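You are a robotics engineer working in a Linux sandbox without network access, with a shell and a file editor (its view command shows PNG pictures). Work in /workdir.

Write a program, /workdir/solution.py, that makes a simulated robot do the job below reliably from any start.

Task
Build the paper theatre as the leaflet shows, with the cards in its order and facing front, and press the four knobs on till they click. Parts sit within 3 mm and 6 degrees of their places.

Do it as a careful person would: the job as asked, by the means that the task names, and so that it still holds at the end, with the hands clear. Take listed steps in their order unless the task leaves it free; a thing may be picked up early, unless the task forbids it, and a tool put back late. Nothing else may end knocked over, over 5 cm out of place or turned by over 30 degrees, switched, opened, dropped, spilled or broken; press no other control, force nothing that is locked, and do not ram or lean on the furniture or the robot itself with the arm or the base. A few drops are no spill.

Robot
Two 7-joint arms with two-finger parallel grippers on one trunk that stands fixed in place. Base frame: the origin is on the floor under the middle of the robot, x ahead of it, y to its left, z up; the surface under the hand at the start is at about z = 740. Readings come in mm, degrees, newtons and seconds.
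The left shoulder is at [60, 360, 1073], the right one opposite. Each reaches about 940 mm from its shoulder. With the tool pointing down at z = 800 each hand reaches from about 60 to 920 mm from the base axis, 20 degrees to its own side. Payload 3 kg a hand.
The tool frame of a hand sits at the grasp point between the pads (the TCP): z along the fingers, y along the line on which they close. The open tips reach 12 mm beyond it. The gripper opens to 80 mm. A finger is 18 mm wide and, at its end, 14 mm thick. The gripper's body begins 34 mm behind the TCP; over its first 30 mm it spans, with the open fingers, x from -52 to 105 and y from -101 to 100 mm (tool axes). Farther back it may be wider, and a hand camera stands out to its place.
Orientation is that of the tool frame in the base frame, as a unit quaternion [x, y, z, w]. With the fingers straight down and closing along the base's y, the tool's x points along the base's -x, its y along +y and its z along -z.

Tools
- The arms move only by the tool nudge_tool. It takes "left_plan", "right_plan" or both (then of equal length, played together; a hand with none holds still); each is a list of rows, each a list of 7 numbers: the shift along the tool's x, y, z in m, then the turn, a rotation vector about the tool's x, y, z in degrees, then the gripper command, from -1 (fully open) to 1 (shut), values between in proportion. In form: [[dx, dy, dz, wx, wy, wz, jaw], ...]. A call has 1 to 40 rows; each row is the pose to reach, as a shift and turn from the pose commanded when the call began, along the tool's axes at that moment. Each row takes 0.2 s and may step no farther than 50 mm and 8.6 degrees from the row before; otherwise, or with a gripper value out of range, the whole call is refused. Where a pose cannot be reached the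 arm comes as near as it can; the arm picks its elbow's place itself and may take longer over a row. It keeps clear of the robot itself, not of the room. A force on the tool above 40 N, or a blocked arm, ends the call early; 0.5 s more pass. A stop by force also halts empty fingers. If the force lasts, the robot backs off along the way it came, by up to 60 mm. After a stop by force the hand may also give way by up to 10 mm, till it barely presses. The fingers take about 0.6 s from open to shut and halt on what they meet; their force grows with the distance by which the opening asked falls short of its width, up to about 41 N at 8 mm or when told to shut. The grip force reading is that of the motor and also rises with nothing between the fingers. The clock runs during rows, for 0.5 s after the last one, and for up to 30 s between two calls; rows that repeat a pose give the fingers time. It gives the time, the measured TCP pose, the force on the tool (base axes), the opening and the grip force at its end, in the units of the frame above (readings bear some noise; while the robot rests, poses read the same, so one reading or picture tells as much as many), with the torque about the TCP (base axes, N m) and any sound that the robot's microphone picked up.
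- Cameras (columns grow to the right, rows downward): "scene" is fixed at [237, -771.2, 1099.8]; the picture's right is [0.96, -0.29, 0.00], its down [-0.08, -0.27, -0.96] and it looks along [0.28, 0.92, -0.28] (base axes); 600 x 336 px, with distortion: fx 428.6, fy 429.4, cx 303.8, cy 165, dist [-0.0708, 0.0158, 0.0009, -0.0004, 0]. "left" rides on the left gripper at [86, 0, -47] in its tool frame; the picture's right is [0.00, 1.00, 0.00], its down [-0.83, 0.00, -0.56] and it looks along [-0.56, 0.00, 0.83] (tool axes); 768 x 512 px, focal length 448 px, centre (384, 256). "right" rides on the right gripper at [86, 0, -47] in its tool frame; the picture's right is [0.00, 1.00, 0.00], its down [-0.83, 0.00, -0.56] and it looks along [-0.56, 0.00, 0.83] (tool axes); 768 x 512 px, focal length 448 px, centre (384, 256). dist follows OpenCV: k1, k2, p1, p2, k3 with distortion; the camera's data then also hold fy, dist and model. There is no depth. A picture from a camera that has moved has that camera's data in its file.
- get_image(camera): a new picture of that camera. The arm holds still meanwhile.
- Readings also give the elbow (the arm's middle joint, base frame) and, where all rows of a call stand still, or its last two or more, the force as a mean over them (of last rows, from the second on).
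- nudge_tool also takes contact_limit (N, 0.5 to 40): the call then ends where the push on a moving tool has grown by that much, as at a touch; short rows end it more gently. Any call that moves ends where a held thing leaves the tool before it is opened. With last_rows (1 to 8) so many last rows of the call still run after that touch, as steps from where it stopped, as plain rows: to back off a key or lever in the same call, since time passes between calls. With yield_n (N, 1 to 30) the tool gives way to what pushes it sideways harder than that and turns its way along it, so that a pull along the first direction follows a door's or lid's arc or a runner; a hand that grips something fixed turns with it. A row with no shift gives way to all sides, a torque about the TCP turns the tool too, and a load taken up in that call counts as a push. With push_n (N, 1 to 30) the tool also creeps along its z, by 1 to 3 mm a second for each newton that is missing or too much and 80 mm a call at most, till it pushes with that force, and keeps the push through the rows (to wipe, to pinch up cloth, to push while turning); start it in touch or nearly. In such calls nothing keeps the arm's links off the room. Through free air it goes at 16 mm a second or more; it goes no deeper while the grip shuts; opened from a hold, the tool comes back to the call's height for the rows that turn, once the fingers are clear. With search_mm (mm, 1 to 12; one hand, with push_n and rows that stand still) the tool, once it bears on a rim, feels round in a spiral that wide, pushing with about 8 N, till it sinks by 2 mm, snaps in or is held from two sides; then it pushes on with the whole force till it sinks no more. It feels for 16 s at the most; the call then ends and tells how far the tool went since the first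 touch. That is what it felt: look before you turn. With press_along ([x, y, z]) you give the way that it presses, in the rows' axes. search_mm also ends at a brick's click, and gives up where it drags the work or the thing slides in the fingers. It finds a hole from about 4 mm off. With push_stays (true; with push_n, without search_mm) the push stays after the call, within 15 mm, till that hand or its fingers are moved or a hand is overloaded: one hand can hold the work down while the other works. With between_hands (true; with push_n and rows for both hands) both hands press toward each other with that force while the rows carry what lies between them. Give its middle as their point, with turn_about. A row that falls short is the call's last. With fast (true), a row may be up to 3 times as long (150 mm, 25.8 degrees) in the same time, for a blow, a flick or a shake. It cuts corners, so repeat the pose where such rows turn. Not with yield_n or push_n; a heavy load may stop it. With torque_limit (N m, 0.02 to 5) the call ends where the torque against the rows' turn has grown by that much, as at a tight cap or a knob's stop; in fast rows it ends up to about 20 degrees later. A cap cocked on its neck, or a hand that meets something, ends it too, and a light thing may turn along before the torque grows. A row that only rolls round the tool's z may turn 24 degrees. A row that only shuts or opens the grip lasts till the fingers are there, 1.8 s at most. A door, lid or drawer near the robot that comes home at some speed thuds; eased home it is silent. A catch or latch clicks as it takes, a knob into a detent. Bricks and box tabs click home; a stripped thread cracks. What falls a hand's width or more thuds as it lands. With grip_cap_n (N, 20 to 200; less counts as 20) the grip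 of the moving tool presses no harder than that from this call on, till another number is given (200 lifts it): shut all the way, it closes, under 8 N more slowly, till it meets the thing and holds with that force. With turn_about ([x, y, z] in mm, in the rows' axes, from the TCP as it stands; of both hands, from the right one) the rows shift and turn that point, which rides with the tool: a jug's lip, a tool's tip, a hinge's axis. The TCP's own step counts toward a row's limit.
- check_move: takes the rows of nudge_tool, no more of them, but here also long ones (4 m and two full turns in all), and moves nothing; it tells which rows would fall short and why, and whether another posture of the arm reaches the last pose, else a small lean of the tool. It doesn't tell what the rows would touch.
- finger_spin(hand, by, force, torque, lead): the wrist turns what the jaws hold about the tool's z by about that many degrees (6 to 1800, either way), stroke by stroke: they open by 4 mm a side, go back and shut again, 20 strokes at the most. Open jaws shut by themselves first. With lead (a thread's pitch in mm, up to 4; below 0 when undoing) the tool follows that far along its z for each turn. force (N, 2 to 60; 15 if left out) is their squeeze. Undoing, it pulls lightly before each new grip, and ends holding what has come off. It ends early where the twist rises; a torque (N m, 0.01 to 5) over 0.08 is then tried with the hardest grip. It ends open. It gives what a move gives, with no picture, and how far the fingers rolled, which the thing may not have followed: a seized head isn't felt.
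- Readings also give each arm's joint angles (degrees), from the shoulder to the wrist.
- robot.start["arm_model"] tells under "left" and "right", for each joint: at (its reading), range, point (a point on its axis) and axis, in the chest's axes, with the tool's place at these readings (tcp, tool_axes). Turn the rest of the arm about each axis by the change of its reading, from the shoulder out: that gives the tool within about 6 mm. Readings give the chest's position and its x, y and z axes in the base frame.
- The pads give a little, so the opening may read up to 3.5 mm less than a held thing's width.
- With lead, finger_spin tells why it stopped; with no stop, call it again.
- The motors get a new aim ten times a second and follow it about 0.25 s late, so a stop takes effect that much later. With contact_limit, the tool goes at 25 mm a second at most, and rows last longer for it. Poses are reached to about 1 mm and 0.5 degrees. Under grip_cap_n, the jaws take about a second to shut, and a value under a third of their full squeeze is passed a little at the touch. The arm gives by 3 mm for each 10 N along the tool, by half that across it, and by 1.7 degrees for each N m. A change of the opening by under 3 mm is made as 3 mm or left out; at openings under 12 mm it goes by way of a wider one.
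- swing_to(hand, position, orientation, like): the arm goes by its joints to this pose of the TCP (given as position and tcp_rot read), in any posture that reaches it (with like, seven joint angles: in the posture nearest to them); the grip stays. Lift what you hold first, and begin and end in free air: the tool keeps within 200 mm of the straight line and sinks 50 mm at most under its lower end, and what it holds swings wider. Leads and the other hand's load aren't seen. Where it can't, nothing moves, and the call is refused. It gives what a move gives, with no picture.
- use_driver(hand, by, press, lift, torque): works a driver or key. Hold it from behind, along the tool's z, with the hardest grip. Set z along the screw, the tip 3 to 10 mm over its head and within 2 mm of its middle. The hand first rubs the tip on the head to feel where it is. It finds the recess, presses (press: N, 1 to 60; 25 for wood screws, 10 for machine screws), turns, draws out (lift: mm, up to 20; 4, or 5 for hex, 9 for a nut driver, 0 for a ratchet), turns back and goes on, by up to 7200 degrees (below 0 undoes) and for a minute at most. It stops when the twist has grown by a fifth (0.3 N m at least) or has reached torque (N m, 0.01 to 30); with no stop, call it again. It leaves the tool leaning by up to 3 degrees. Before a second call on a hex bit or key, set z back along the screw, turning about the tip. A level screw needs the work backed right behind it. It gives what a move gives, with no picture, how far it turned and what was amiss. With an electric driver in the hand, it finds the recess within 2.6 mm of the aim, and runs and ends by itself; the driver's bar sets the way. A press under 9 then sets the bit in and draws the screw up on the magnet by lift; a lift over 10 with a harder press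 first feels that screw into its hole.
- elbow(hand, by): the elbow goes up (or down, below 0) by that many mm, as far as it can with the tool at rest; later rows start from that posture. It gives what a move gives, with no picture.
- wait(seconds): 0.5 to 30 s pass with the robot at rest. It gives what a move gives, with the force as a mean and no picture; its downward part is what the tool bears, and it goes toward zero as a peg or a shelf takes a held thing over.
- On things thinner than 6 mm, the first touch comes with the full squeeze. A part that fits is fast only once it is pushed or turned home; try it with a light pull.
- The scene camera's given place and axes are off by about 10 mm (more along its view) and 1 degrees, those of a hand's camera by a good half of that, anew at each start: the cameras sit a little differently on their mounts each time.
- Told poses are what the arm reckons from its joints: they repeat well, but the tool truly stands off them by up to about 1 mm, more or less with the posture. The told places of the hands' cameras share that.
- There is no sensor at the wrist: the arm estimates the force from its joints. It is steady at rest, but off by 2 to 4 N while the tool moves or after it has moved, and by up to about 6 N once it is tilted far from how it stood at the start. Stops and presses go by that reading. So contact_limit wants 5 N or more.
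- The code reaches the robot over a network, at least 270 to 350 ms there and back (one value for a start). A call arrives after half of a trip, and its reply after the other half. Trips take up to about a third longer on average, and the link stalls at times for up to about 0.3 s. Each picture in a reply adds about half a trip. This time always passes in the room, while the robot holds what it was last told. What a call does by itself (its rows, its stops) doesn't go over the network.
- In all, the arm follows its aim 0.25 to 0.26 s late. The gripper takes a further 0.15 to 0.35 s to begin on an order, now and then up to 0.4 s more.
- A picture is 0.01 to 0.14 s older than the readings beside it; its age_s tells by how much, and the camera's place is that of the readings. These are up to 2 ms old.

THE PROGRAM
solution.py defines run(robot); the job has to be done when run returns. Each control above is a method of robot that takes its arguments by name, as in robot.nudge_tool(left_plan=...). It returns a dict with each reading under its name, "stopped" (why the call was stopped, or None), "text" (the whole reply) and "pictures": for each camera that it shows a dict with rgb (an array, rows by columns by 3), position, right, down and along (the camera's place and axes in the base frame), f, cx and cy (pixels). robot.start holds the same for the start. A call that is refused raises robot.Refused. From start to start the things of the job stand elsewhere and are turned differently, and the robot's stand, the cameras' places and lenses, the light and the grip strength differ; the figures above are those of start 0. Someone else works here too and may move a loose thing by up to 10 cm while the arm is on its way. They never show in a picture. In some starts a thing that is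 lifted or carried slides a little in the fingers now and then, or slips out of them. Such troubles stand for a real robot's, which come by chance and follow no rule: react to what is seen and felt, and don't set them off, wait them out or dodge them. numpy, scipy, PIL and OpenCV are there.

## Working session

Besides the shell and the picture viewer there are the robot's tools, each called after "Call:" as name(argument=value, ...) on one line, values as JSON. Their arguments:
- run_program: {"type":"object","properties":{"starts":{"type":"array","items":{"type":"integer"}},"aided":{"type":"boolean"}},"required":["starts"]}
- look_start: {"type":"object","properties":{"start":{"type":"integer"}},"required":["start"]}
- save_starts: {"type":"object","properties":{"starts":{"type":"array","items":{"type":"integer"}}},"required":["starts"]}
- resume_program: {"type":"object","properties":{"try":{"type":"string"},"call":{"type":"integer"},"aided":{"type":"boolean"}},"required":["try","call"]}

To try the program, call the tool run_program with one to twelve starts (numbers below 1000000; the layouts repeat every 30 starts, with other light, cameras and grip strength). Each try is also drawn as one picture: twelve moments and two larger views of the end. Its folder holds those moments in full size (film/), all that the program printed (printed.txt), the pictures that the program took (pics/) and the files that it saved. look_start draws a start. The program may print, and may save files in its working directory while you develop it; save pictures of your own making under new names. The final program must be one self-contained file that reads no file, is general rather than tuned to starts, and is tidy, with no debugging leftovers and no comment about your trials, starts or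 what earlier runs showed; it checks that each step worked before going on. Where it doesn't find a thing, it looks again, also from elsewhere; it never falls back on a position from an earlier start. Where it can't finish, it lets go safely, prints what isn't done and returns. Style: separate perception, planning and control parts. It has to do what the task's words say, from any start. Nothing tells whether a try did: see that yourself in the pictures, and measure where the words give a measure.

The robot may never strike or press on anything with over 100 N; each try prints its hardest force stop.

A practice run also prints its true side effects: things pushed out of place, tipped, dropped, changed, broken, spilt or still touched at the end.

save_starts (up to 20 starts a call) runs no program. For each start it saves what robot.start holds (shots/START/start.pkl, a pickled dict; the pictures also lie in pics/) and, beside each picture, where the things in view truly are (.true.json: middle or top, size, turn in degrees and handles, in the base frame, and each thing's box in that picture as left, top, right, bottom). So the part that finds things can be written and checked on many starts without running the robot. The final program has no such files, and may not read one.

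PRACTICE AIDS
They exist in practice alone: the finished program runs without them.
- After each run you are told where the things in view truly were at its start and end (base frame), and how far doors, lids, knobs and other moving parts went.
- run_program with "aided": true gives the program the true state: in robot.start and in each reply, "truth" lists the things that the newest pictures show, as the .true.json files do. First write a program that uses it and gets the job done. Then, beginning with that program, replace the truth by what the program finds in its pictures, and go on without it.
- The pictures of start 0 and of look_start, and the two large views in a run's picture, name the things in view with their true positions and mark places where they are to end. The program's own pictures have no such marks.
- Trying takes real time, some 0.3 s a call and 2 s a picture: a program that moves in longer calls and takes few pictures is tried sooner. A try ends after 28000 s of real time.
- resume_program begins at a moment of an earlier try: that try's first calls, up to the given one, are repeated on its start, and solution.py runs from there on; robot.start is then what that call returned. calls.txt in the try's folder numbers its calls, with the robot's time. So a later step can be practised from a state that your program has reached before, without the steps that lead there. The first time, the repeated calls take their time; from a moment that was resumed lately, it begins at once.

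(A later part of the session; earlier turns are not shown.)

```bash
cd /workdir && cat src/75* src/80* src/65* src/68*
```

```text
class Rescue:
    """Gets a part back that has slipped out of the fingers, or is not where it should be."""

    FAR, NEAR = 420, 280            # from these distances it is looked for, and looked at

    def __init__(self, handler, part):
        self.handler, self.site, self.scene, self.part = handler, handler.site, handler.scene, part
        self.last = part.pose

    @property
    def middle(self):
        return apply(self.part.pose, self.part.shape.middle)

    @property
    def seats(self):
        return free_seats(self.scene, self.part)

    def run(self):
        """Ends with the part in a seat, or else in a better place on the table."""
        self.locate()
        if self.scene.adopt(self.part, self.seats):
            return
        situation = self.scene, self.site.reaches, self.part
        pickup = plan_pickup(*situation)
        if pickup:
            self.pick_up(self.site.arms[pickup.side], pickup.grip)
            self.bring_home(self.site.arms[pickup.side])
            return
        shove = plan_shove(*situation)
        slide = shove.cost > 3 and plan_clearing(*situation)
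        if slide:
            self.handler.drag(slide)
        elif shove.side:
            self.shove(shove)
        else:
            raise Stuck(f"no hand can get at the {self.part.name} where it lies")

    def locate(self):
        """Looks for the part below where it was last, and then all over the table."""
        below = np.append(self.middle[:2], TABLE)
        xs, ys = (np.linspace(low + 70, high - 70, count) for low, high, count in zip(*self.scene.field, (3, 4)))
        spots = sorted(np.array(list(itertools.product(xs, ys, [TABLE]))), key=lambda spot: length(spot - below))
        for spot, distance in [(below, self.FAR), (below, self.NEAR)] + [(spot, self.FAR) for spot in spots]:
            if self.search(spot, distance) > 0.4 and self.search(self.middle, self.NEAR) > 0.58:
                return
            self.part.local = self.last
        raise Stuck(f"the {self.part.name} is nowhere to be seen")

    def search(self, spot, distance):
        """Looks at a spot from several sides, and leaves the part at its likeliest pose. Returns how well it shows."""
        options = [(arm, circling(self.scene, arm.reach, spot, distance)) for arm in self.site.arms.values()]
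        arm, hands = max(options, key=lambda option: (len(option[1]), -length(option[0].reach.shoulder - spot)))
        if not hands:
            return 0.0
        arm.opening = OPEN
        views = [self.site.look_from(arm, hand) for hand in min(hands, hands[::-1], key=lambda way: length(offset(arm.aim, way[0])))]
        self.scene.refresh(views)
        places = {(base, *seat[:3, 3]): base.pose @ seat for base, seat in self.seats}
        return Search(self.scene, self.part, views, self.last).run([self.part.pose, *places.values()])

    def shove(self, plan):
        """Bears lightly on the part and draws it along. Its height may change on the way, so it is felt for at each stroke."""
        arm, hand, strokes = self.site.arms[plan.side], plan.hand, int(np.ceil(length(plan.pull) / 13))
        arm.opening = 0
        self.site.go(arm, hand, self.part)
        for _ in range(strokes):
            if not arm.touch_down(raised(hand, 3), raised(hand, -6)):
                break
            hand = pose(plan.pull / strokes) @ arm.aim
            self.part.local = pose(plan.pull / strokes) @ self.part.local
            stop = arm.creep(raised(arm.aim, -2), raised(hand, -2), limit=16)
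            log("   drawn", arm.pose[:3, 3], arm.force, bool(stop))  # DEV
            if stop:
                break
        raise Trouble(f"the {self.part.name} could not be picked up where it lay")

    def pick_up(self, arm, grip):
        part, world = self.part, self.scene.things + [self.part]
        arm.opening = grip.opening
        self.site.go(arm, backed_off(part.pose @ grip.approach), part)
        arm.approach(backed_off(part.pose @ grip.approach))
        view = arm.look()
        before = part.pose  # DEV
        fit([view], world, {part: (1, 1, 1, 0.5, 0.5, 0.5)}, 10)
        found, expected = tally(view, world, [part])
        log("   near", np.array([found, expected]), offset(before, part.pose))  # DEV
        if found < 0.3 * expected - 5:
            raise Trouble(f"the {part.name} is no longer where it was seen")
        hand = part.pose @ grip.approach
        arm.touch_down(*[backed_off(hand, distance) for distance in (25, 5, -FEEL)])
        short = offset(arm.aim, hand)[2]
        log("   short", round(short, 1), arm.force)  # DEV
        if short > 3.5:
            arm.creep(backed_off(hand))
            raise Trouble(f"the fingers did not get round the {part.name}")
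        for opening in np.arange(grip.opening - 6, HANDLING[part.kind].width, -6):
            arm.grip(opening)
        arm.grip(0)
        start, strokes = arm.aim, int(np.ceil((grip.climb - short) / 4)) if grip.climb else 0
        for stroke in range(strokes):       # after each stroke, the other part sinks back in its slot
            arm.creep(between(start, raised(hand, grip.climb), (stroke + 1) / strokes), limit=15)
            log("   stroke", arm.width, arm.force)  # DEV
            arm.grip(arm.width + 7)
            arm.grip(0)
        log("   closed", arm.width, arm.force)  # DEV
        if arm.width > max(grip.span, span_of(part, grip.grasp)) + (1.3 if part.kind == "card" else 5):
            arm.grip(grip.opening)
            arm.creep(backed_off(hand))
            raise Trouble(f"the fingers caught more than the {part.name}")
        for _ in range(int(np.ptp(part.shape.bounds, axis=0).max() / 20) + 1):
            arm.creep(raised(arm.aim, 15), limit=15)
            log("   up", arm.width, arm.force, bool(arm.reply["stopped"]))  # DEV
        if arm.width < 0.7:
            raise Trouble(f"the {part.name} did not stay in the fingers")
        self.scene.regain(part)
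        arm.hold(part, backed_off(grip.grasp, 0 if grip.climb else short))

    def gauge(self, arm):
        """Shows a flat part to the other hand's camera, which sees how it sits between the fingers."""
        other, sign = self.site.arms[OTHER[arm.side]], arm.reach.sign
        fingers = self.site.look_from(arm, hand_pose(560, 60 * sign, 1000)).fingers
        for yaw, pitch in ((50, -35), (65, -48)):
            other.travel(looking_at(self.middle, 330, sign * yaw, pitch), self.scene.headroom())
            if self.scene.gauge_load(other.look(), arm.pads, fingers):
                return
        self.handler.set_down(arm)
        raise Trouble(f"cannot make out the {self.part.name} in the fingers")

    def hand_over(self, giver, taker, plan):
        self.site.go(giver, giver.bringing(plan.place))
        hand, opening = giver.aim @ inverse(giver.grasp) @ plan.grasp, HANDLING[self.part.kind].opening + 6
        taker.opening = opening
        taker.travel(backed_off(hand, 130), self.scene.headroom())
        if not taker.creep(backed_off(hand, 60), hand, limit=7):
            taker.grip(0)
        log("   HANDED", taker.width, taker.force, giver.force)  # DEV
        taken = abs(taker.width - HANDLING[self.part.kind].width) < 1.5
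        if taken:
            giver.load = None
            taker.hold(self.part, plan.grasp)
        leaver = giver if taken else taker
        leaver.grip(leaver.width + 12)
        leaver.approach(backed_off(leaver.aim, 110))
        leaver.park(self.scene.headroom())
        if not taken:
            raise Trouble(f"the other hand did not get hold of the {self.part.name}")

    def bring_home(self, arm):
        """Brings the part that was picked up to a seat, by way of the other hand where this one holds it awkwardly."""
        scene, part = self.scene, self.part
        if part.kind in FLAT:
            self.gauge(arm)
            takings = plan_takings(scene, self.site.reaches, part, self.seats)
            for _ in range(2):
                handover = plan_handover(scene, self.site.reaches, part, arm.side, arm.grasp, takings)
                if handover.cost < plan_goal(scene, arm.reach, part, arm.grasp, self.seats).cost:
                    giver, arm = arm, self.site.arms[OTHER[arm.side]]
                    self.hand_over(giver, arm, handover)
                    self.gauge(arm)
        goal = plan_goal(scene, arm.reach, part, arm.grasp, self.seats)
        log("   GOAL", round(goal.cost, 2), goal.base and goal.base.name, offset(DOWN, arm.grasp))  # DEV
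        if goal.base is None:
            self.handler.set_down(arm)
        else:
            self.handler.deliver(arm, goal.base, goal.seat)


# ======================================================================================================================
# The job
# ======================================================================================================================

AWKWARD = 2.2                       # from this cost of a transfer on, it is worth sliding something into a better place
PATIENCE = 11                       # so many setbacks are put up with


class Builder:
    """Works through the leaflet's steps."""

    def __init__(self, robot):
        self.site = Site(robot)
        self.scene = self.site.scene
        self.handler = Handler(self.site)
        self.setbacks = 0

    @contextlib.contextmanager
    def attempt(self):
        """Takes note of what goes wrong in a step."""
        try:
            yield
        except Trouble as trouble:
            print(f"Setback: {trouble}.")
            log("TROUBLE", trouble)  # DEV
            self.setbacks += trouble.weight
            if isinstance(trouble, Lost):
                self.scene.lose(trouble.part)

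    def advance(self, steps):
        """Does the next thing: brings a part to its seat, or makes room for that."""
        plan = plan_transfer(self.scene, self.site.reaches, steps[0])
        slide = plan.cost > AWKWARD and plan_slide(self.scene, self.site.reaches, steps, plan)
        if slide:
            self.handler.drag(slide)
        elif plan.cost < IMPOSSIBLE:
            self.handler.transfer(plan)
        else:
            raise Stuck(f"no arm can bring the {plan.part.name} to its place")

    def build(self):
        self.site.survey()
        for _ in range(60):
            steps = open_steps(self.scene)
            if not steps or self.setbacks > PATIENCE or any(arm.load for arm in self.site.arms.values()):
                return
            _snapshot(self)  # DEV
            with self.attempt():
                if self.scene.lost:
                    Rescue(self.handler, self.scene.lost[0]).run()
                else:
                    self.advance(steps)
            self.free_hands()

    def free_hands(self):
        """Lets go of whatever the hands still hold."""
        for arm in self.site.arms.values():
            for get_rid in (self.handler.put_back, self.handler.set_down):
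                with self.attempt():
                    if arm.load is not None:
                        arm.park(self.scene.headroom())
                        get_rid(arm)
            with self.attempt():
                if arm.load is None and not arm.opening:
                    arm.withdraw(min(arm.width + 18, OPEN), self.scene.headroom())

    def undone(self):
        steps = building_steps() if "stage" in self.scene.missing() else open_steps(self.scene)
        return [name for step in steps for name, _ in step]


def run(robot):
    builder = Builder(robot)
    with builder.attempt():
        builder.build()
    builder.free_hands()
    with builder.attempt():
        builder.site.park()
    print("Not done: " + ", ".join(builder.undone()) if builder.undone() else "The theatre is built.")
# Hand poses from which the left camera overlooks the table: x, y, z, yaw and pitch. The right one mirrors them.
OVERLOOKS = [(560, 30, 1130, 0, 15), (670, 220, 1120, 0, 15), (500, 220, 1130, 0, 20)]
MORE_OVERLOOKS = [(700, 60, 1100, -20, 15), (640, 380, 1120, 0, 20), (430, 330, 1110, 0, 25), (430, 60, 1110, -20, 25)]


class Site:
    """The two arms at the table. Moves them about, and keeps the scene up to date with what their cameras show."""

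    def __init__(self, robot):
        self.arms = {side: Arm(robot, side) for side in ("left", "right")}
        self.reaches = {side: arm.reach for side, arm in self.arms.items()}
        self.scene = Scene()

    def park(self, but=None):
        for arm in self.arms.values():
            if arm is not but:
                arm.park(self.scene.headroom())

    def go(self, arm, target, *loose):
        """Takes an arm to a pose or to above it, once the other one is out of the way."""
        self.park(but=arm)
        arm.travel(target, self.scene.headroom(*loose))

    def look_from(self, arm, hand):
        self.go(arm, hand)
        return arm.look()

    def overlook(self, arm, spots):
        sign = arm.reach.sign
        return [self.look_from(arm, hand_pose(x, sign * y, z, sign * yaw, pitch)) for x, y, z, yaw, pitch in spots]

    def survey(self):
        """Calibrates the cameras, and finds and names all things of the kit."""
        scene, views = self.scene, []
        for arm in self.arms.values():
            views += self.calibrate(arm)
        for arm in (None, *reversed(self.arms.values())):
            fresh = self.overlook(arm, OVERLOOKS + MORE_OVERLOOKS) if arm and scene.missing() else views
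            for kind in scene.missing():
                scene.discover(kind, fresh)
        if scene.missing():
            raise Trouble("not found: " + ", ".join(scene.missing()))
        scene.stake_out(views)
        for name in ("card rack", "figure stand"):
            if not self.inspect(scene[name], self.arms.values(), scene.name_parts):
                raise Trouble(f"cannot tell the parts on the {name} apart")

    def calibrate(self, arm):
        """Calibrates an arm's camera by looking at the stage from several sides. Returns the views."""
        scene, views, sightings = self.scene, [], []
        for spots, turn in ((OVERLOOKS, 0), (MORE_OVERLOOKS, -20), (OVERLOOKS, 15)):
            views = self.overlook(arm, spots)
            sightings += [(view.told, scene.sight_stage(view)) for view in views]
            for yaw, pitch in ((-5, -10), (55, -5), (105, 0), (150, 15)) if "stage" not in scene.missing() else ():
                hand = looking_at(scene["stage"].pose[:3, 3] + (0, 0, 35), 320, -arm.reach.sign * (yaw + turn), pitch)
                if arm.reach.strain(hand) < 0.7:
                    views.append(self.look_from(arm, hand))
                    sightings.append((views[-1].told, scene.sight_stage(views[-1])))
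            place = arm.eye.calibrate([sighting for sighting in sightings if sighting[1] is not None])
            if place is not None:
                scene["stage"].local = place
                return views
        raise Trouble(f"the {arm.side} camera does not show the stage well enough")

    def inspect(self, base, arms, check=None):
        """Looks at a thing from one side after another. Tells whether a view shows it and passes the check."""
        distance = 260 if check and base.kind == "figure stand" else 400
        for sides in (FACING, FACING if check and base.kind != "stage" else ASKANCE):
            options = [(arm, hand) for arm in arms for hand in viewpoints(self.scene, arm.reach, base, distance, sides)]
            for arm, hand in sorted(options, key=lambda option: length(offset(option[0].aim, option[1])))[:3]:
                view = self.look_from(arm, hand)
                if self.scene.follow(view, base) and (check is None or check(view, base)):
                    return True
        return False

    def watch(self, arm, base):
        """Looks at a thing on the table. Returns the view, or None where something was not at its known place."""
        view = arm.look()
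        steady = True
        for thing in [base] + self.scene.strays(view, base):
            before = thing.pose
            found = self.scene.follow(view, thing)
            if not found and not self.inspect(thing, [arm]):
                raise Trouble(f"cannot make out the {thing.name}")
            steady = steady and found and length(offset(before, thing.pose)) < 8
            log("   MOVED", thing.name, found, offset(before, thing.pose), level=3 * steady)  # DEV
        return view if steady else None


class Fitting:
    """Brings the part in a hand home: to its seat on the stage, or back to the one on its stand."""

    NUDGES = ((0, 0), (0, 0), (0, 0.8), (0, -0.8), (0.8, 0), (-0.8, 0))     # where to aim in one try after another
    HOPS = ((1.2, 0), (-1.2, 0), (0, 1), (0, -1), (2.4, 0), (-2.4, 0))       # along the hand's axes

    def __init__(self, site, arm, base, seat):
        self.site, self.scene, self.arm, self.base, self.seat = site, site.scene, arm, base, seat
        self.part, self.way = arm.load, HANDLING[arm.load.kind]
        self.nudge = np.eye(4)
        self.seen_elsewhere = False     # the part does not stand out here, but it did against another background
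        self.enter = {"card": self.slide_in, "roof": self.put_over, "knob": self.press_on}.get(self.part.kind, self.slot_in)
        if base.kind != "stage":
            self.way = self.way._replace(entry=max(0, base.shape.bounds[1][2] - seat[2, 3]), release=0)
            self.enter = self.put_over if self.part.kind == "knob" else self.slot_in

    @property
    def place(self):
        return self.base.pose @ self.seat @ self.nudge

    @property
    def height(self):
        return offset(self.place, self.part.pose)[2]

    def run(self):
        """Ends with the part in its seat, still between the fingers."""
        for x, y in self.NUDGES:
            self.nudge, self.seen_elsewhere = pose((x, y, 0)), False
            self.line_up()
            if self.enter():
                self.arm.load = None
                self.scene.install(self.part, self.base, self.seat)
                return
            log("   FAILED", self.part.name, self.arm.look() and "")  # DEV
            if self.height > self.way.entry + 3:
                self.hang_lower()
            self.arm.glide(raised(self.arm.aim, max(5, self.way.entry + 10 - self.height)), step=8)
        raise Trouble(f"the {self.part.name} does not go in")

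    def look(self):
        """Finds the seat and the part anew. Returns the view, or None where either was not where it was thought."""
        view = self.site.watch(self.arm, self.base)
        if view is None:
            return None
        before = self.arm.pads.local
        if not self.scene.find_in_hand(view, self.arm.pads) and not self.seen_elsewhere:
            self.seen_elsewhere = self.scene.find_in_hand(self.site.look_from(self.arm, self.arm.rest), self.arm.pads)
            if not self.seen_elsewhere:
                raise Trouble(f"cannot make out the {self.part.name} in the fingers")
            return None
        log("   at", offset(self.place, self.part.pose))  # DEV
        return view if length(offset(before, self.arm.pads.local)) < 5 else None

    def line_up(self):
        """Ends with the part closely above the way into its seat."""
        arm, entry = self.arm, self.way.entry
        aside = pose((0, -4 * (self.part.kind == "wall"), 0))       # a wall passes the posts on its way down
        for _ in range(6):
            hand = arm.bringing(raised(self.place, self.way.release))
            if arm.reach.strain(hand) > 1.15 or crowding(hand, self.way.opening, self.scene.obstacles(self.part)) > 1.6:
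                raise Trouble(f"the hand cannot get to the place of the {self.part.name} with this grasp")
            hand = arm.bringing(raised(self.place @ aside, entry + 40))
            loose = self.enter == self.slide_in and all(part.kind != "card" for part in self.scene.parts_of(self.base))
            self.site.go(arm, stepping_back(self.scene, arm.reach, hand) if loose else hand)
            view = self.look()
            if view:
                if loose:
                    self.scene.gauge_walls(view)
                arm.glide(arm.bringing(raised(self.place @ aside, entry + 35)), step=10)
                if arm.creep(arm.bringing(raised(self.place @ aside, entry + 22)), arm.bringing(raised(self.place, entry + 9))):
                    self.hang_lower()
                elif self.look():
                    return
        raise Trouble(f"the {self.base.name} does not stay in its place")

    def hang_lower(self):
        """The part touched too soon. Unless a new look shows why, it has slid down in the fingers."""
        log("   EARLY touch", self.height)  # DEV
        if self.look() and self.height > self.way.entry + 3:
            pads = self.arm.pads
            pads.local = pads.seat = inverse(self.arm.hand.pose) @ raised(pads.pose, self.way.entry - self.height)

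    def lower(self, *ways, limit=7):
        """Lowers the part through poses relative to its place, till it is there or touches. Returns its height."""
        self.arm.creep(*[self.arm.bringing(self.place @ way) for way in ways], limit=limit)
        log("   lowered", offset(self.place, self.part.pose), self.arm.force, bool(self.arm.reply["stopped"]), _extra(self.arm.reply))  # DEV
        return self.height

    def ground(self, view):
        """The part touches a rim of known height. That settles its distance from the camera, which pictures tell poorly."""
        corners = apply(self.part.pose, self.part.shape.corners)
        lowest = corners[corners[:, 2] < corners[:, 2].min() + 0.5]
        ray = unit(min(lowest - view.pose[:3, 3], key=length))
        shift = ray * np.clip((self.place[2, 3] + self.way.entry - lowest[:, 2].min()) / ray[2], -2.5, 2.5)
        self.arm.pads.local = inverse(view.hand) @ pose(shift) @ self.arm.pads.pose
        log("   grounded", shift)  # DEV

    def slot_in(self):
        """A flat part goes into a slot. If it lands on the rim, it is lined up anew and rubbed across the slot."""
        slant, swing = (0.0, 0.9) if self.part.kind == "figure" else (1.2, 1.2)
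        slant = pose(turn=(0, slant * np.sign(self.place[:3, 0] @ self.arm.aim[:3, 0]), 0))
        self.lower(raised(slant, self.way.entry + 3.5), slant)
        for x in (0, 0, 1.2, -1.2):
            view = 3.5 <= self.height <= self.way.entry + 3 and self.look()
            if not view:
                break
            self.ground(view)
            rim = [pose((x, 0, self.height + 0.7)) @ slant]
            rim += [pose((x, 0, self.height + 98.3), (angle, 0, 0)) @ raised(slant, -100) for angle in (0, -swing, swing, 0)]
            self.arm.move(*[self.arm.bringing(self.place @ way) for way in rim], step=1.5, turn_step=0.25)
            log("   rubbed", offset(self.place, self.part.pose), self.arm.force, bool(self.arm.reply["stopped"]))  # DEV
            self.lower(pose((x, 0, 0)) @ slant)
        return self.height < 3.5

    def slide_in(self):
        """A card goes down its grooves. Where the walls lean together, it enters corner first and spreads them."""
        left, right = sorted(apply(wall.local, (0, -4, 112))[0] for wall in self.scene.walls())
        ways = [((left + right) / 2, 3, 0)]
        if right - left < 128:
            ways = [(right - 64.3, 6, 2.5), (right - 64.3, -0.3, 2.5), (left + 64.6, -0.3, 2.5), (left + 64.3, -3, 0)]
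        ways = [pose((x, 0, self.way.entry + z), (0, tilt, 0)) for x, z, tilt in ways + [(0, -8, 0)]]
        return self.lower(*ways, pose((0, 0, self.way.release)), limit=9) < self.way.release + 3

    def put_over(self):
        """A part with holes goes over the posts. If it lands on them, it hops about till it finds the way."""
        rim = self.way.entry
        self.lower(pose((0, 0, rim + 3)), pose(), limit=8)
        axes = self.place[:3, :3].T @ self.arm.aim[:3, :2]
        for hop in self.HOPS:
            if not max(3, rim - 3.5) < self.height < rim + 3:
                break
            self.arm.move(raised(self.arm.aim, 2.5), step=2)
            self.nudge = pose(axes @ hop * (1, 1, 0))
            self.lower(*[pose((0, 0, self.height))] * 2, pose(), limit=8)
        return self.height < 3

    def press_on(self):
        """A knob goes over its post and is pressed till it clicks."""
        clicks = self.arm.clicks
        self.put_over()
        for limit in (24, 34):
            if self.height < self.way.entry - 3.5 and (self.arm.clicks == clicks or limit == 24):
                self.lower(pose((0, 0, -0.42 * limit)), limit=limit)
        return self.arm.clicks > clicks
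```

```bash
cd /workdir && cat src/57* src/60*
```

```text
# A way to take a loose part: the tool's pose in it while the fingers close, its pose once the part has turned into line
# with them, the opening at which they meet it, the one with which they come, and how far they have to work their way up.
Grip = collections.namedtuple("Grip", "cost approach grasp span opening climb", defaults=[0.0])
Pickup = collections.namedtuple("Pickup", "side grip")
Goal = collections.namedtuple("Goal", "cost base seat")
Handover = collections.namedtuple("Handover", "cost grasp place")
Shove = collections.namedtuple("Shove", "cost side hand pull")
OTHER = {"left": "right", "right": "left"}
FEEL = 2.0                          # a loose part is taken this much deeper than planned, unless the fingers touch
MEETINGS = np.array([upright(500, 0, 130, yaw) @ pose(turn=(0, swing, 0)) for yaw in (0, -20, 20) for swing in range(0, 360, 30)])
by_cost = operator.attrgetter("cost")


def face_grips(part):
    """A flat part is taken by its faces, from any side. If the hand comes askew, the part turns into line later."""
    shape = part.shape
    for bearing, shift in itertools.product(range(0, 360, 15), (0, -0.4, 0.4, -0.7, 0.7, -0.85, 0.85, -1, 1)):
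        line = pose(shape.middle, (0, bearing, 0)) @ pose((shift * shape.bounds[1][0], 0, 0))
        xs, ys, zs = apply(inverse(line), shape.cloud).T
        if min(xs.max(), -xs.min()) < 3:
            continue
        rim = zs[abs(xs) < 7].max()
        for flip, depth, skew in itertools.product((0, 180), (22, 12, 6), (0, -15, 15, -28, 28, -36, 36, -42, 42)):
            faces = np.percentile(ys[(abs(xs) < 10) & (zs > rim - depth - FEEL)], (0, 100))
            edge, sink = line @ upright(0, faces.mean(), rim, flip) @ DOWN, pose((0, 0, depth - TIP))
            cost = shift ** 2 / 2 + 5 / depth + abs(np.sin(np.radians(2 * bearing))) / 2 + (skew / 35) ** 2
            span = (np.ptp(faces) + (depth + FEEL) * abs(np.sin(np.radians(skew)))) / np.cos(np.radians(skew))
            side = np.copysign(0.5, skew)
            approach = edge @ pose((0, -side * np.ptp(faces), 0), (skew, 0, 0)) @ pose((0, side * span, 0)) @ sink
            yield from (Grip(cost + 8 / spare, approach, edge @ sink, span, span + spare) for spare in (17, 8))


def pinch_grips(part):
    """A figure is pinched by its edges, across or lengthwise, a card by one bar of its frame, and a knob across or by its ends."""
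    lengthwise = [pose(part.shape.middle, (90 * sign, 0, 0)) for sign in SIGNS]
    if part.kind == "figure":
        frames = [upright(0, 0, z, 90 * sign) for z in (11, 17) for sign in SIGNS] + lengthwise
        turns, spots = range(0, 360, 10), [(0, 6), (0, 9), (0, 11.5)]
    elif part.kind == "card":
        frames = [pose((x, 0, z), (0, way, 0)) @ pose(turn=(90 * sign, 0, 0)) for x, z, way in BARS[part.name] for sign in SIGNS]
        turns, spots = (0, 180), [(0, 4), (0, 8), (0, 11.5)]
    else:
        frames = [upright(0, 0, 10, yaw) for yaw in range(0, 360, 15)] + lengthwise
        turns, spots = range(0, 360, 10), [(x, z) for x in (0, -4.5, 4.5) for z in (7, 11)]
    for frame, turn, (x, z), spare in itertools.product(frames, turns, spots, (14, 6)):
        grasp = frame @ pose(turn=(0, turn, 0)) @ DOWN @ pose((-x, 0, -z))
        cost, span = (x / 5) ** 2 + (z / 12) ** 2 + 5 / spare + 3 * (part.kind == "card"), span_of(part, grasp)
        yield Grip(cost, grasp, grasp, span, span + spare)


def shared_grips(part, other):
    """A part may lean on the top of another one that stands in a slot. Then the fingers take both at first."""
    way, height, slot = HANDLING[part.kind], part.shape.bounds[1][2], other.parent.pose @ other.seat
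    middle, depth, relative = way.point[1], height - way.point[2] + TIP, inverse(slot) @ part.pose
    (x, y, z), below = apply(relative, [(0, middle, height), (0, middle, height - depth - FEEL)])
    prop = apply(inverse(slot) @ other.pose, (0, middle, height))
    if abs(relative[0, 0]) > 0.97 and abs(y - prop[1]) < way.width + 8 and -30 < z - height < 11:
        junction = middle + np.copysign(way.width / 2, relative[1, 3])
        stood = upright(x, junction, z - height, 180 * (relative[0, 0] < 0)) @ pose((0, -middle, 0))
        span = (way.width + 2 * max(abs(below[1] - junction), abs(prop[1] - junction))) / relative[2, 2]
        for cost, grasp in zip(*grasps(part.kind)):
            yield Grip(cost + 2, inverse(relative) @ stood @ grasp, raised(grasp, depth - 8), span, min(span + 8, OPEN),
                       height - z + depth + 2 + 9 * abs(grasp[2, 0]))


def loose_grips(scene, part):
    if part.kind == "roof":
        return [Grip(cost, grasp, grasp, *HANDLING["roof"][:2]) for cost, grasp in zip(*grasps("roof"))]
    grips = [*(face_grips(part) if part.kind != "knob" else ()), *(pinch_grips(part) if part.kind != "wall" else ())]
    return grips + [grip for other in scene.parts_of(part.home) if part.kind not in SMALL for grip in shared_grips(part, other)]


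def floor_cost(scene, hand, opening):
    """What speaks against a low pose of the hand. Beside the kit, unknown things may lie on the table."""
    points = apply(hand, hand_corners(round(opening)))
    gaps = points[..., 2] - scene.floor(points.reshape(-1, 3)).reshape(-1, 8)
    body = points[:-6].reshape(-1, 3)
    astray = ~scene.on_field(body, 10) & (body[:, 2] < TABLE + 35) & (body[:, 0] > scene.field[0][0])
    return IMPOSSIBLE * (gaps[:-6].min() < 6 or gaps[-6:].min() < 0.5) + 1.5 * astray.any()


def access_cost(scene, reach, hand, opening, obstacles):
    """What speaks against coming to a pose along the fingers, after coming down from above."""
    cost = floor_cost(scene, hand, opening)
    wrist = reach.wrist(hand)
    cost += IMPOSSIBLE * (min(wrist[2] - TABLE, length(obstacles - wrist).min()) < 85)
    for stop in [hand] + [raised(backed_off(hand), height) for height in (25, 50, 80)]:
        if cost < IMPOSSIBLE:
            cost += room_cost(stop, opening, obstacles)
    return cost


def backed_off(hand, distance=35):
    return hand @ pose((0, 0, -distance))


def free_seats(scene, part):
    """The empty seats for a part: on its stand, and on the stage if it is the part's turn."""
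    seats = [(scene["stage"], seat) for name, seats in open_steps(scene)[0] if name == part.name for seat in seats]
    for place in STANDS[part.home.kind].places if part.home else ():
        if all(length(other.seat[:3, 3] - place[:3]) > 1 for other in scene.parts_of(part.home)):
            turns = range(0, 360, {"knob": 30, "wall": 360}.get(part.kind, 180))
            seats += [(part.home, upright(*place) @ upright(0, 0, 0, turn)) for turn in turns]
    return seats


def plan_goal(scene, reach, part, grasp, seats):
    """The best of the seats for a part that is held by this grasp. The camera has to see below the part for that."""
    best, way = Goal(IMPOSSIBLE, None, None), HANDLING[part.kind]
    pitch = np.degrees(np.arctan2(grasp[2, 0], -grasp[2, 2]))
    by_faces = abs(grasp[1, 1]) > 0.9
    if grasp[2, 2] < -0.996 if part.kind == "knob" else by_faces and -32 < pitch < 47:
        obstacles = scene.obstacles(part)
        for base, seat in seats:
            hand = raised(base.pose @ seat @ grasp, way.release * (base.kind == "stage"))
            cost = reach_cost(reach, hand) + ((pitch / 25) ** 2 if base.kind == "stage" else 1 + (pitch / 45) ** 2)
            if cost < best.cost:
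                cost += floor_cost(scene, hand, way.opening) + room_cost(hand, way.opening, obstacles)
                best = min(best, Goal(cost, base, seat), key=by_cost)
    return best


def meeting_places(scene, left, right):
    """Poses of a part above the table at which both hands may hold it with these grasps, each from its own side."""
    across = unit(right[:3, 2] - left[:3, 2])
    turn = Rotation.align_vectors([(0, 1, 0), (0, 0, -1)], [across, left[:3, 2] + right[:3, 2] - 0.01 * left[:3, 0]])[0]
    centred = block_diag(turn.as_matrix(), 1) @ pose(-(left[:3, 3] + right[:3, 3]) / 2)
    return raised(MEETINGS @ centred, scene.headroom())


def plan_handover(scene, reaches, part, side, held, takings):
    """The best way for the other hand to take over a part, by one of these grasps with their costs."""
    best, opening = Handover(np.inf, None, None), HANDLING[part.kind].opening + 6
    for cost, grasp in takings[OTHER[side]]:
        if cost >= best.cost:
            continue
        pairs = itertools.permutations([(grasp, opening), (held, span_of(part, held))])
        crowd = [crowding(*first, apply(second[0], hand_cloud(round(second[1])))) for first, second in pairs]
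        if max(crowd) < 1:
            hands = {side: held, OTHER[side]: grasp}
            places = meeting_places(scene, **hands)
            costs = sum(reach_cost(reaches[name], places @ hand) + (1 + (places @ hand)[:, 2, 2]) / 2 for name, hand in hands.items())
            if costs.min() < IMPOSSIBLE:
                best = min(best, Handover(cost + sum(crowd) + costs.min(), grasp, places[costs.argmin()]), key=by_cost)
    return best


def plan_takings(scene, reaches, part, seats):
    """For each hand, the grasps by which it may take over a flat part, with the costs of all that follows.

    It brings the part to one of the seats, or else it holds it by another edge while the first hand takes it anew.
    """
    (half_width, _, height), takings, relays = part.shape.bounds[1], {}, {}
    backs = np.linspace(0, height - 24, 5) if part.kind == "figure" else (0,)
    proper = [(cost + back / 20, backed_off(grasp, back)) for cost, grasp in zip(*grasps(part.kind)) for back in backs]
    for side, reach in reaches.items():
        goals = [plan_goal(scene, reach, part, grasp, seats) for _, grasp in proper]
        takings[side] = [(2 + cost + goal.cost, grasp) for (cost, grasp), goal in zip(proper, goals) if goal.base]
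    edges = [pose((x, part.shape.middle[1], z), (0, bearing, 0)) @ upright(0, 0, 0, flip) @ DOWN for flip in (0, 180)
             for x, z, bearing in ((half_width, 25, 90), (-half_width, 25, -90)) if part.kind != "figure"]
    for side in reaches:
        relays[side] = [(2 + plan_handover(scene, reaches, part, side, grasp, takings).cost, grasp) for grasp in edges]
    return {side: sorted(takings[side] + relays[side], key=operator.itemgetter(0)) for side in reaches}


def grip_cost(scene, reach, part, grip, obstacles):
    """What speaks against a grip, for want of room: the fingers have to get round the part, and round nothing else."""
    hand = part.pose @ grip.approach
    cost = access_cost(scene, reach, hand, grip.opening, obstacles)
    if cost < IMPOSSIBLE and grip.climb:
        return cost
    if cost < IMPOSSIBLE:
        cost += room_cost(backed_off(hand, -FEEL), grip.span, obstacles[length(obstacles - hand[:3, 3]) < grip.span / 2 + 25])
    if cost < IMPOSSIBLE and max(crowding(hand, 0, obstacles), crowding(grip.approach, grip.opening, part.shape.cloud)) < 1:
        return cost
    return np.inf


def plan_pickup(scene, reaches, part):
    """The arm and the grip with which a loose part is best picked up, with a view to what follows. May be None."""
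    def sequel(side, grasp):
        goal = plan_goal(scene, reaches[side], part, grasp, seats)
        cost = goal.cost if goal.base else np.inf
        if part.kind in FLAT and cost > 2.5:
            cost = min(cost, plan_handover(scene, reaches, part, side, grasp, takings()).cost)
        if part.kind == "knob":
            tilt = length(offset(pose(), stance(part, backed_off(grasp, -FEEL / 2)))[3:])
            cost = min(cost, 1.5 + (tilt / 22) ** 2, 5 + tilt / 60 + 6 * abs(grasp[2, 1]))
        return min(cost, 9) if part.kind == "figure" else cost      # small parts can be set down in a better way

    seats, obstacles, grips = free_seats(scene, part), scene.obstacles(part), loose_grips(scene, part)
    takings = functools.cache(lambda: plan_takings(scene, reaches, part, seats))
    hands = part.pose @ np.array([grip.approach for grip in grips])
    costs = np.array([grip.cost for grip in grips]) + 2 * (1 + hands[:, 2, 2]) + IMPOSSIBLE * (hands[:, 2, 2] > -0.45)
    options = [(cost, side, index) for side, reach in reaches.items() for index, cost in enumerate(costs + reach_cost(reach, hands))]
    best, lowest, sequels = None, np.inf, {}
    for cost, side, index in sorted(option for option in options if option[0] < IMPOSSIBLE):
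        grip = grips[index]
        key = side, grip.grasp.tobytes()
        if cost + sequels.get(key, 0) < lowest:
            cost += grip_cost(scene, reaches[side], part, grip, obstacles)
            if cost < lowest and key not in sequels:
                sequels[key] = sequel(side, grip.grasp)
            if cost + sequels.get(key, 0) < lowest:
                best, lowest = Pickup(side, grip), cost + sequels[key]
    log("   pickup", round(lowest, 2), best and (best[0], offset(DOWN, best[1].grasp), round(offset(best[1].grasp, best[1].approach)[3]), round(best[1].opening)))  # DEV
    return best


def bed(scene, part, place):
    """The plane on which a part comes to rest at a place, as a pose below its middle. It tips over the edges of slabs."""
    points, middle = apply(place, part.shape.cloud), apply(place, part.shape.middle)
    levers = np.insert((points - middle)[:, :2], 2, 1, axis=1)
    slope_x, slope_y, height = linprog((0, 0, 1), -levers, -scene.floor(points), bounds=(None, None)).x
    return pose((*middle[:2], height), np.degrees(np.arctan((slope_y, -slope_x, 0))))


class Pulls:
    """Judges the ways to draw a loose part over the table, so that the fingers get room round it or under an edge."""

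    def __init__(self, scene, reaches, part):
        self.scene, self.part, self.obstacles = scene, part, scene.obstacles(part)
        self.reach = min(reaches.values(), key=lambda reach: length(reach.shoulder - part.pose[:3, 3]))
        self.bedded = inverse(bed(scene, part, part.pose)) @ part.pose
        self.grips = loose_grips(scene, part)
        np.random.default_rng(0).shuffle(self.grips)
        self.hands = np.array([apply(grip.approach, hand_corners(round(grip.opening))) for grip in self.grips])

    def hindrance(self, pull):
        """How much is in the way. Beside the kit, unknown things may lie on the table."""
        points = apply(self.part.pose, self.part.shape.cloud)
        way = np.linspace(points, apply(self.result(pull), self.part.shape.cloud), 2 + int(length(pull) / 7))
        way[..., 2] = way[..., 2].max(axis=0) + 2
        inside = sum(thing.shape.contains(apply(inverse(thing.pose), np.vstack(way))) for thing in self.scene.things)
        blocked = inside.reshape(len(way), -1).mean(axis=1)
        astray = sum(np.mean(self.scene.on_field(way[0], margin)) - np.mean(self.scene.on_field(way[-1], margin)) for margin in (-10, 20, 50))
        return 300 * (blocked - blocked[0]).clip(0).sum() + 5 * astray + length(pull) / 100

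    def result(self, pull):
        return bed(self.scene, self.part, pose(pull) @ self.part.pose) @ self.bedded

    def openness(self, place):
        """How far low things and tall things are from a place."""
        points, total = apply(place, self.part.shape.corners), 0.0
        for height, rank, room in ((6, 1, 45), (6, 40, 70), (50, 1, 115)):
            cells = np.unique(np.round(self.obstacles[self.obstacles[:, 2] > points[:, 2].min() + height, :2] / 4), axis=0)
            total += np.sqrt(KDTree(4 * cells).query(points[:, :2], [rank])[0].clip(0, room)).mean()
        return total

    def chances(self, place):
        """How many of some random grips that clear the table would have room at a place, up to six."""
        heights = (self.hands @ place[2, :3]).min(axis=2) + place[2, 3] - TABLE
        clear = np.flatnonzero((heights[:, :-6].min(axis=1) > 6) & (heights[:, -6:].min(axis=1) > 0.5))
        with self.scene.supposing(self.part, place):
            costs = (grip_cost(self.scene, self.reach, self.part, self.grips[index], self.obstacles) for index in clear[:160])
            return len(list(itertools.islice((cost for cost in costs if cost < 4), 6)))

    def ranked(self):
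        """The pulls that may help, with their costs, the best first. A small part may need more than one."""
        pulls = [distance * upright(0, 0, 0, bearing)[:3, 0] for distance in range(12, 110, 12) for bearing in range(0, 360, 15)]
        costs, chances = np.array([self.hindrance(pull) for pull in pulls]), np.zeros(len(pulls))
        for index in np.flatnonzero(costs < IMPOSSIBLE):
            place = self.result(pulls[index])
            chances[index] = self.chances(place)
            costs[index] -= self.openness(place) + 2.5 * np.sqrt(chances[index])
        log("   pulls", [(pulls[i][:2].round().tolist(), self.chances(self.result(pulls[i]))) for i in np.argsort(costs)[:4]])  # DEV
        return [(costs[index] - costs.min(), pulls[index]) for index in np.argsort(costs) if chances[index] or self.part.kind in SMALL]


def pressings(part):
    """Poses in which the shut fingers bear on a loose part from above, each with its cost."""
    points, (_, y, z) = apply(part.pose, part.shape.cloud), part.shape.middle
    spots = [(0, z)] + [(0, 4), (0, 1.6 * z), (-9, 14), (9, 14)] * (part.kind == "figure")
    spots = apply(part.pose, [(x, y, z) for x, z, *_ in BARS.get(part.name) or spots])
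    for spot, yaw, roll, pitch in itertools.product(spots, range(0, 360, 20), (0, -14, 14), (0, -22, 22, 32, 42)):
        near = length((points - spot)[:, :2]) < 16
        touch = (*spot[:2], points[near, 2].max(initial=spot[2] + HANDLING[part.kind].width / 2))
        hand = upright(0, 0, 0, yaw) @ pose(turn=(roll, pitch, 0)) @ DOWN
        tips = apply(hand, hand_corners(0).reshape(-1, 3))
        cost = np.hypot(roll, pitch) / 30 + length(spot - spots[0]) / np.ptp(points, axis=0).max()
        yield cost, pose(touch - tips[tips[:, 2] < tips[:, 2].min() + 1].mean(axis=0)) @ hand


def plan_shove(scene, reaches, part):
    """How shut fingers can come down on a low, loose part, and draw it towards the open."""
    best, obstacles = Shove(IMPOSSIBLE, None, None, None), scene.obstacles(part)
    pulls = Pulls(scene, reaches, part).ranked() if np.ptp(apply(part.pose, part.shape.corners)[:, 2]) < 38 else []
    for (lean_cost, hand), (side, reach) in itertools.product(sorted(pressings(part), key=operator.itemgetter(0)), reaches.items()):
        for pull_cost, pull in pulls if access_cost(scene, reach, hand, 0, obstacles) < best.cost else ():
            way = np.array([pose(share * pull) @ hand for share in np.linspace(1, 0, 2 + int(length(pull) / 12))])
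            cost, squeeze = lean_cost + pull_cost + reach_cost(reach, way).max(), 0.0
            for stop in itertools.takewhile(lambda _: cost + squeeze < best.cost, way):
                squeeze = max(squeeze, access_cost(scene, reach, stop, 0, obstacles))
            best = min(best, Shove(cost + squeeze, side, hand, pull), key=by_cost)
    log("   shove", round(best.cost, 2), best.side, best.pull, best.side and best.hand[:3, 2])  # DEV
    return best


def plan_clearing(scene, reaches, part):
    """A slide that takes the stage or a stand away from a loose part beside it, or None."""
    def gap(base, place):
        return min(110, -cv2.pointPolygonTest(base.footprint(place, 0), apply(part.pose, part.shape.middle)[:2], True))

    options = [(slide_cost(scene, base, way) - (gap(base, way[-1]) - gap(base, way[0])) / 20, way, handles)
               for base in scene.bases() if 0 < gap(base, base.pose) < 70 for way, handles in slides(scene, base)]
    for cost, way, handles in sorted(options, key=operator.itemgetter(0)):
        slide = best_handle(scene, reaches, way, handles if cost < 0 else [])
        if slide.part is not None:
            log("   clearing", round(cost, 2), slide.part.parent.name, offset(way[0], way[-1]))  # DEV
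            return slide
    return None


# ======================================================================================================================
# Control
# ======================================================================================================================


class Trouble(Exception):
    """A step did not work."""

    weight = 1


class Stuck(Trouble):
    """There seems to be no way on."""

    weight = 6


class Lost(Trouble):
    """The place of a part is no longer known."""

    def __init__(self, part, reason):
        super().__init__(f"the {part.name} {reason}")
        self.part = part


class Arm:
    """One arm with its gripper and its camera."""

    POSTURE = [-30, -30, 0, 150, 0, 60, -30]    # the joints' angles at rest, with the elbow up

    def __init__(self, robot, side):
        self.robot, self.side = robot, side
        self.reach = Reach(side, robot.start)
        self.eye = Eye()
        self.reply = robot.start
        self.bias = np.zeros(3)     # from the reading of the tool's place to where the camera's place puts it
        self.aim = self.pose
        self.opening = self.width
        self.hand = Thing("hand", Shape(), self.pose)
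        self.pads = Thing("pads", Shape(), parent=self.hand)
        self.load = None
        self.clicks = 0
        self.rest = hand_pose(380, self.reach.sign * 560, 1060)

    @property
    def pose(self):
        turn = Rotation.from_quat(self.reply[self.side + "_tcp_rot"]).as_rotvec(degrees=True)
        return pose(self.reply[self.side + "_position"] + self.bias, turn)

    @property
    def width(self):
        return self.reply[self.side + "_width"]

    @property
    def force(self):
        return np.array(self.reply[self.side + "_contact_force"])

    @property
    def holding(self):
        return self.load is not None and self.width > 0.35 * HANDLING[self.load.kind].width

    @property
    def grasp(self):
        """The tool's pose in its load."""
        return inverse(self.pads.local @ self.load.local)

    def hold(self, part, grasp):
        """The part goes with the hand from now on."""
        self.load, self.pads.local, self.pads.seat = part, pose(), pose()
        part.parent, part.local = self.pads, inverse(grasp)

    def look(self):
        picture = self.robot.get_image(camera=self.side)["pictures"][self.side]
        view = View(picture, self.eye, self.width)
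        self.bias = self.bias + (view.hand[:3, 3] - self.pose[:3, 3]) / 2
        self.aim = between(self.aim, view.hand, 0.6)
        self.hand.local = view.hand
        return view

    def bringing(self, place):
        """The pose of the hand that has its load at this place."""
        return place @ self.grasp

    def _send(self, poses, **options):
        jaw = float(np.clip(1 - 2 * self.opening / OPEN, -1, 1))
        rows = []
        for hand in poses:
            step = offset(self.aim, hand)
            if rows and length(step[3:] - rows[-1][3:6]) > 90:
                step[3:] -= 360 * unit(step[3:])
            rows.append([*(step[:3] / 1000).tolist(), *step[3:].tolist(), jaw])
        return self._command(poses, self.robot.nudge_tool, **{self.side + "_plan": rows}, **options)

    def _command(self, poses, control, **arguments):
        try:
            self.reply = control(**arguments)
        except self.robot.Refused as refusal:
            raise Trouble(f"a move was refused: {refusal}") from refusal
        stop = self.reply["stopped"]
        self.hand.local = self.pose
        self.aim = poses[-1] if not stop else self._nearest_on([self.aim] + poses) if "row's line" in stop else self.pose
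        self.clicks += any(sound in str(self.reply.get("heard")) for sound in ("snap", "click"))
        log("   !!", stop, self.reply.get("heard"), self.width, level=3 * (not self.reply.get("heard") and (not stop or "row's line" in stop)))  # DEV
        if self.load is not None and not self.holding:
            part, self.load = self.load, None
            raise Lost(part, "slipped out of the fingers")
        return stop

    def play(self, poses, **options):
        """Goes through the poses, one row each. Returns why the arm was stopped, or None."""
        for first in range(0, len(poses), 40):
            stop = self._send(poses[first:first + 40], **options)
            if not stop and length(offset(self.aim, self.pose)) > 3 and length(self.force) < 8:
                log("   LAG", offset(self.aim, self.pose))  # DEV
                stop = self._send([self.aim] * 6)       # near its full stretch the arm lags behind
            if stop:
                return stop
            if length(offset(self.aim, self.pose)) > 15:
                self.aim = self.pose
                return "the arm fell short"
        return None

    def _nearest_on(self, poses):
        """The pose on the way through these poses that is nearest to the hand."""
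        way = [between(start, end, share) for start, end in zip(poses, poses[1:]) for share in np.linspace(0, 1, 26)]
        reached = self.pose[:3, 3]
        return min(way, key=lambda hand: length(hand[:3, 3] - reached))

    def move(self, *targets, step=40.0, turn_step=7.0, **options):
        """Goes straight from target to target. Returns why the arm was stopped, or None."""
        poses = []
        for start, end in zip((self.aim,) + targets, targets):
            poses += poses[-1:] * (step > 10) + self.reach.path(start, end, step, turn_step)
        return self.play(poses, **options)

    def glide(self, *targets, **options):
        """A move through free air. Its end tells how the commanded pose really lies."""
        stop = self.move(*targets, **options)
        if stop:
            raise Trouble(f"the {self.side} arm did not get there: {stop}")
        if length(offset(self.aim, self.pose)) > 2:
            self.aim = self.pose

    def creep(self, *targets, limit=10.0):
        """A slow move that ends at a touch. Returns why the arm was stopped, or None."""
        return self.move(*targets, step=5.0, turn_step=2.0, contact_limit=limit)

    def above(self, hand, height):
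        """The pose, raised as far as it takes to bring the hand and its load above the height."""
        points = list(hand_corners(round(self.opening)).reshape(-1, 3))
        if self.load is not None:
            points += list(apply(inverse(self.grasp), self.load.shape.corners))
        return raised(hand, max(0.0, height - apply(hand, points)[:, 2].min()))

    def travel(self, target, height):
        """Goes up to the height and across, to the target or to above it."""
        ends = [self.above(end, height) for end in (self.aim, target)]
        sag = max(self.above(hand, height - 8)[2, 3] - hand[2, 3] for hand in self.reach.path(*ends, 200, 10))
        stops = [raised(high, sag) for high, end in zip(ends, (self.aim, ends[1])) if high[2, 3] + sag > end[2, 3] + 2]
        pace = {} if self.load is None else {"step": 30.0, "turn_step": 6.0}
        self.glide(*stops, ends[1], **pace)

    def park(self, height):
        """Goes out of the way. If the arm has wound itself into an odd posture, it unwinds there."""
        if length(offset(self.aim, self.rest)) > 20:
            self.travel(self.rest, height)
            joints = self.side + "_joint angles"
            if abs(np.subtract(self.reply[joints], self.POSTURE)).max() > 50:
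                log("   UNWIND", self.side, np.array(self.reply[joints]))  # DEV
                self._command([self.rest], self.robot.swing_to, hand=self.side, position=self.rest[:3, 3].tolist(),
                              orientation=Rotation.from_matrix(self.rest[:3, :3]).as_quat().tolist(), like=self.POSTURE)
                log("   unwound", np.array(self.reply[joints]), offset(self.aim, self.pose))  # DEV

    def approach(self, *targets):
        """A slow move among the things on the table, on which nothing should be touched."""
        if self.creep(*targets):
            raise Trouble(f"the {self.side} hand touched something on its way")

    def touch_down(self, *targets):
        """A slow move, very slow between the last two targets. Tells whether it touched, and then eases off upwards."""
        last = [between(*targets[-2:], share) for share in np.linspace(0, 1, 8)]
        touched = bool(self.creep(*targets[:-2], *last, limit=7))
        if touched:
            self.move(raised(self.aim, 0.5))
        return touched

    def grip(self, opening):
        self.opening = opening
        self.play([self.aim])

    def withdraw(self, opening, height):
        """Opens the fingers and takes them straight up, to above the height."""
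        self.grip(opening)
        self.glide(self.above(raised(self.aim, 70), height), step=20)
```

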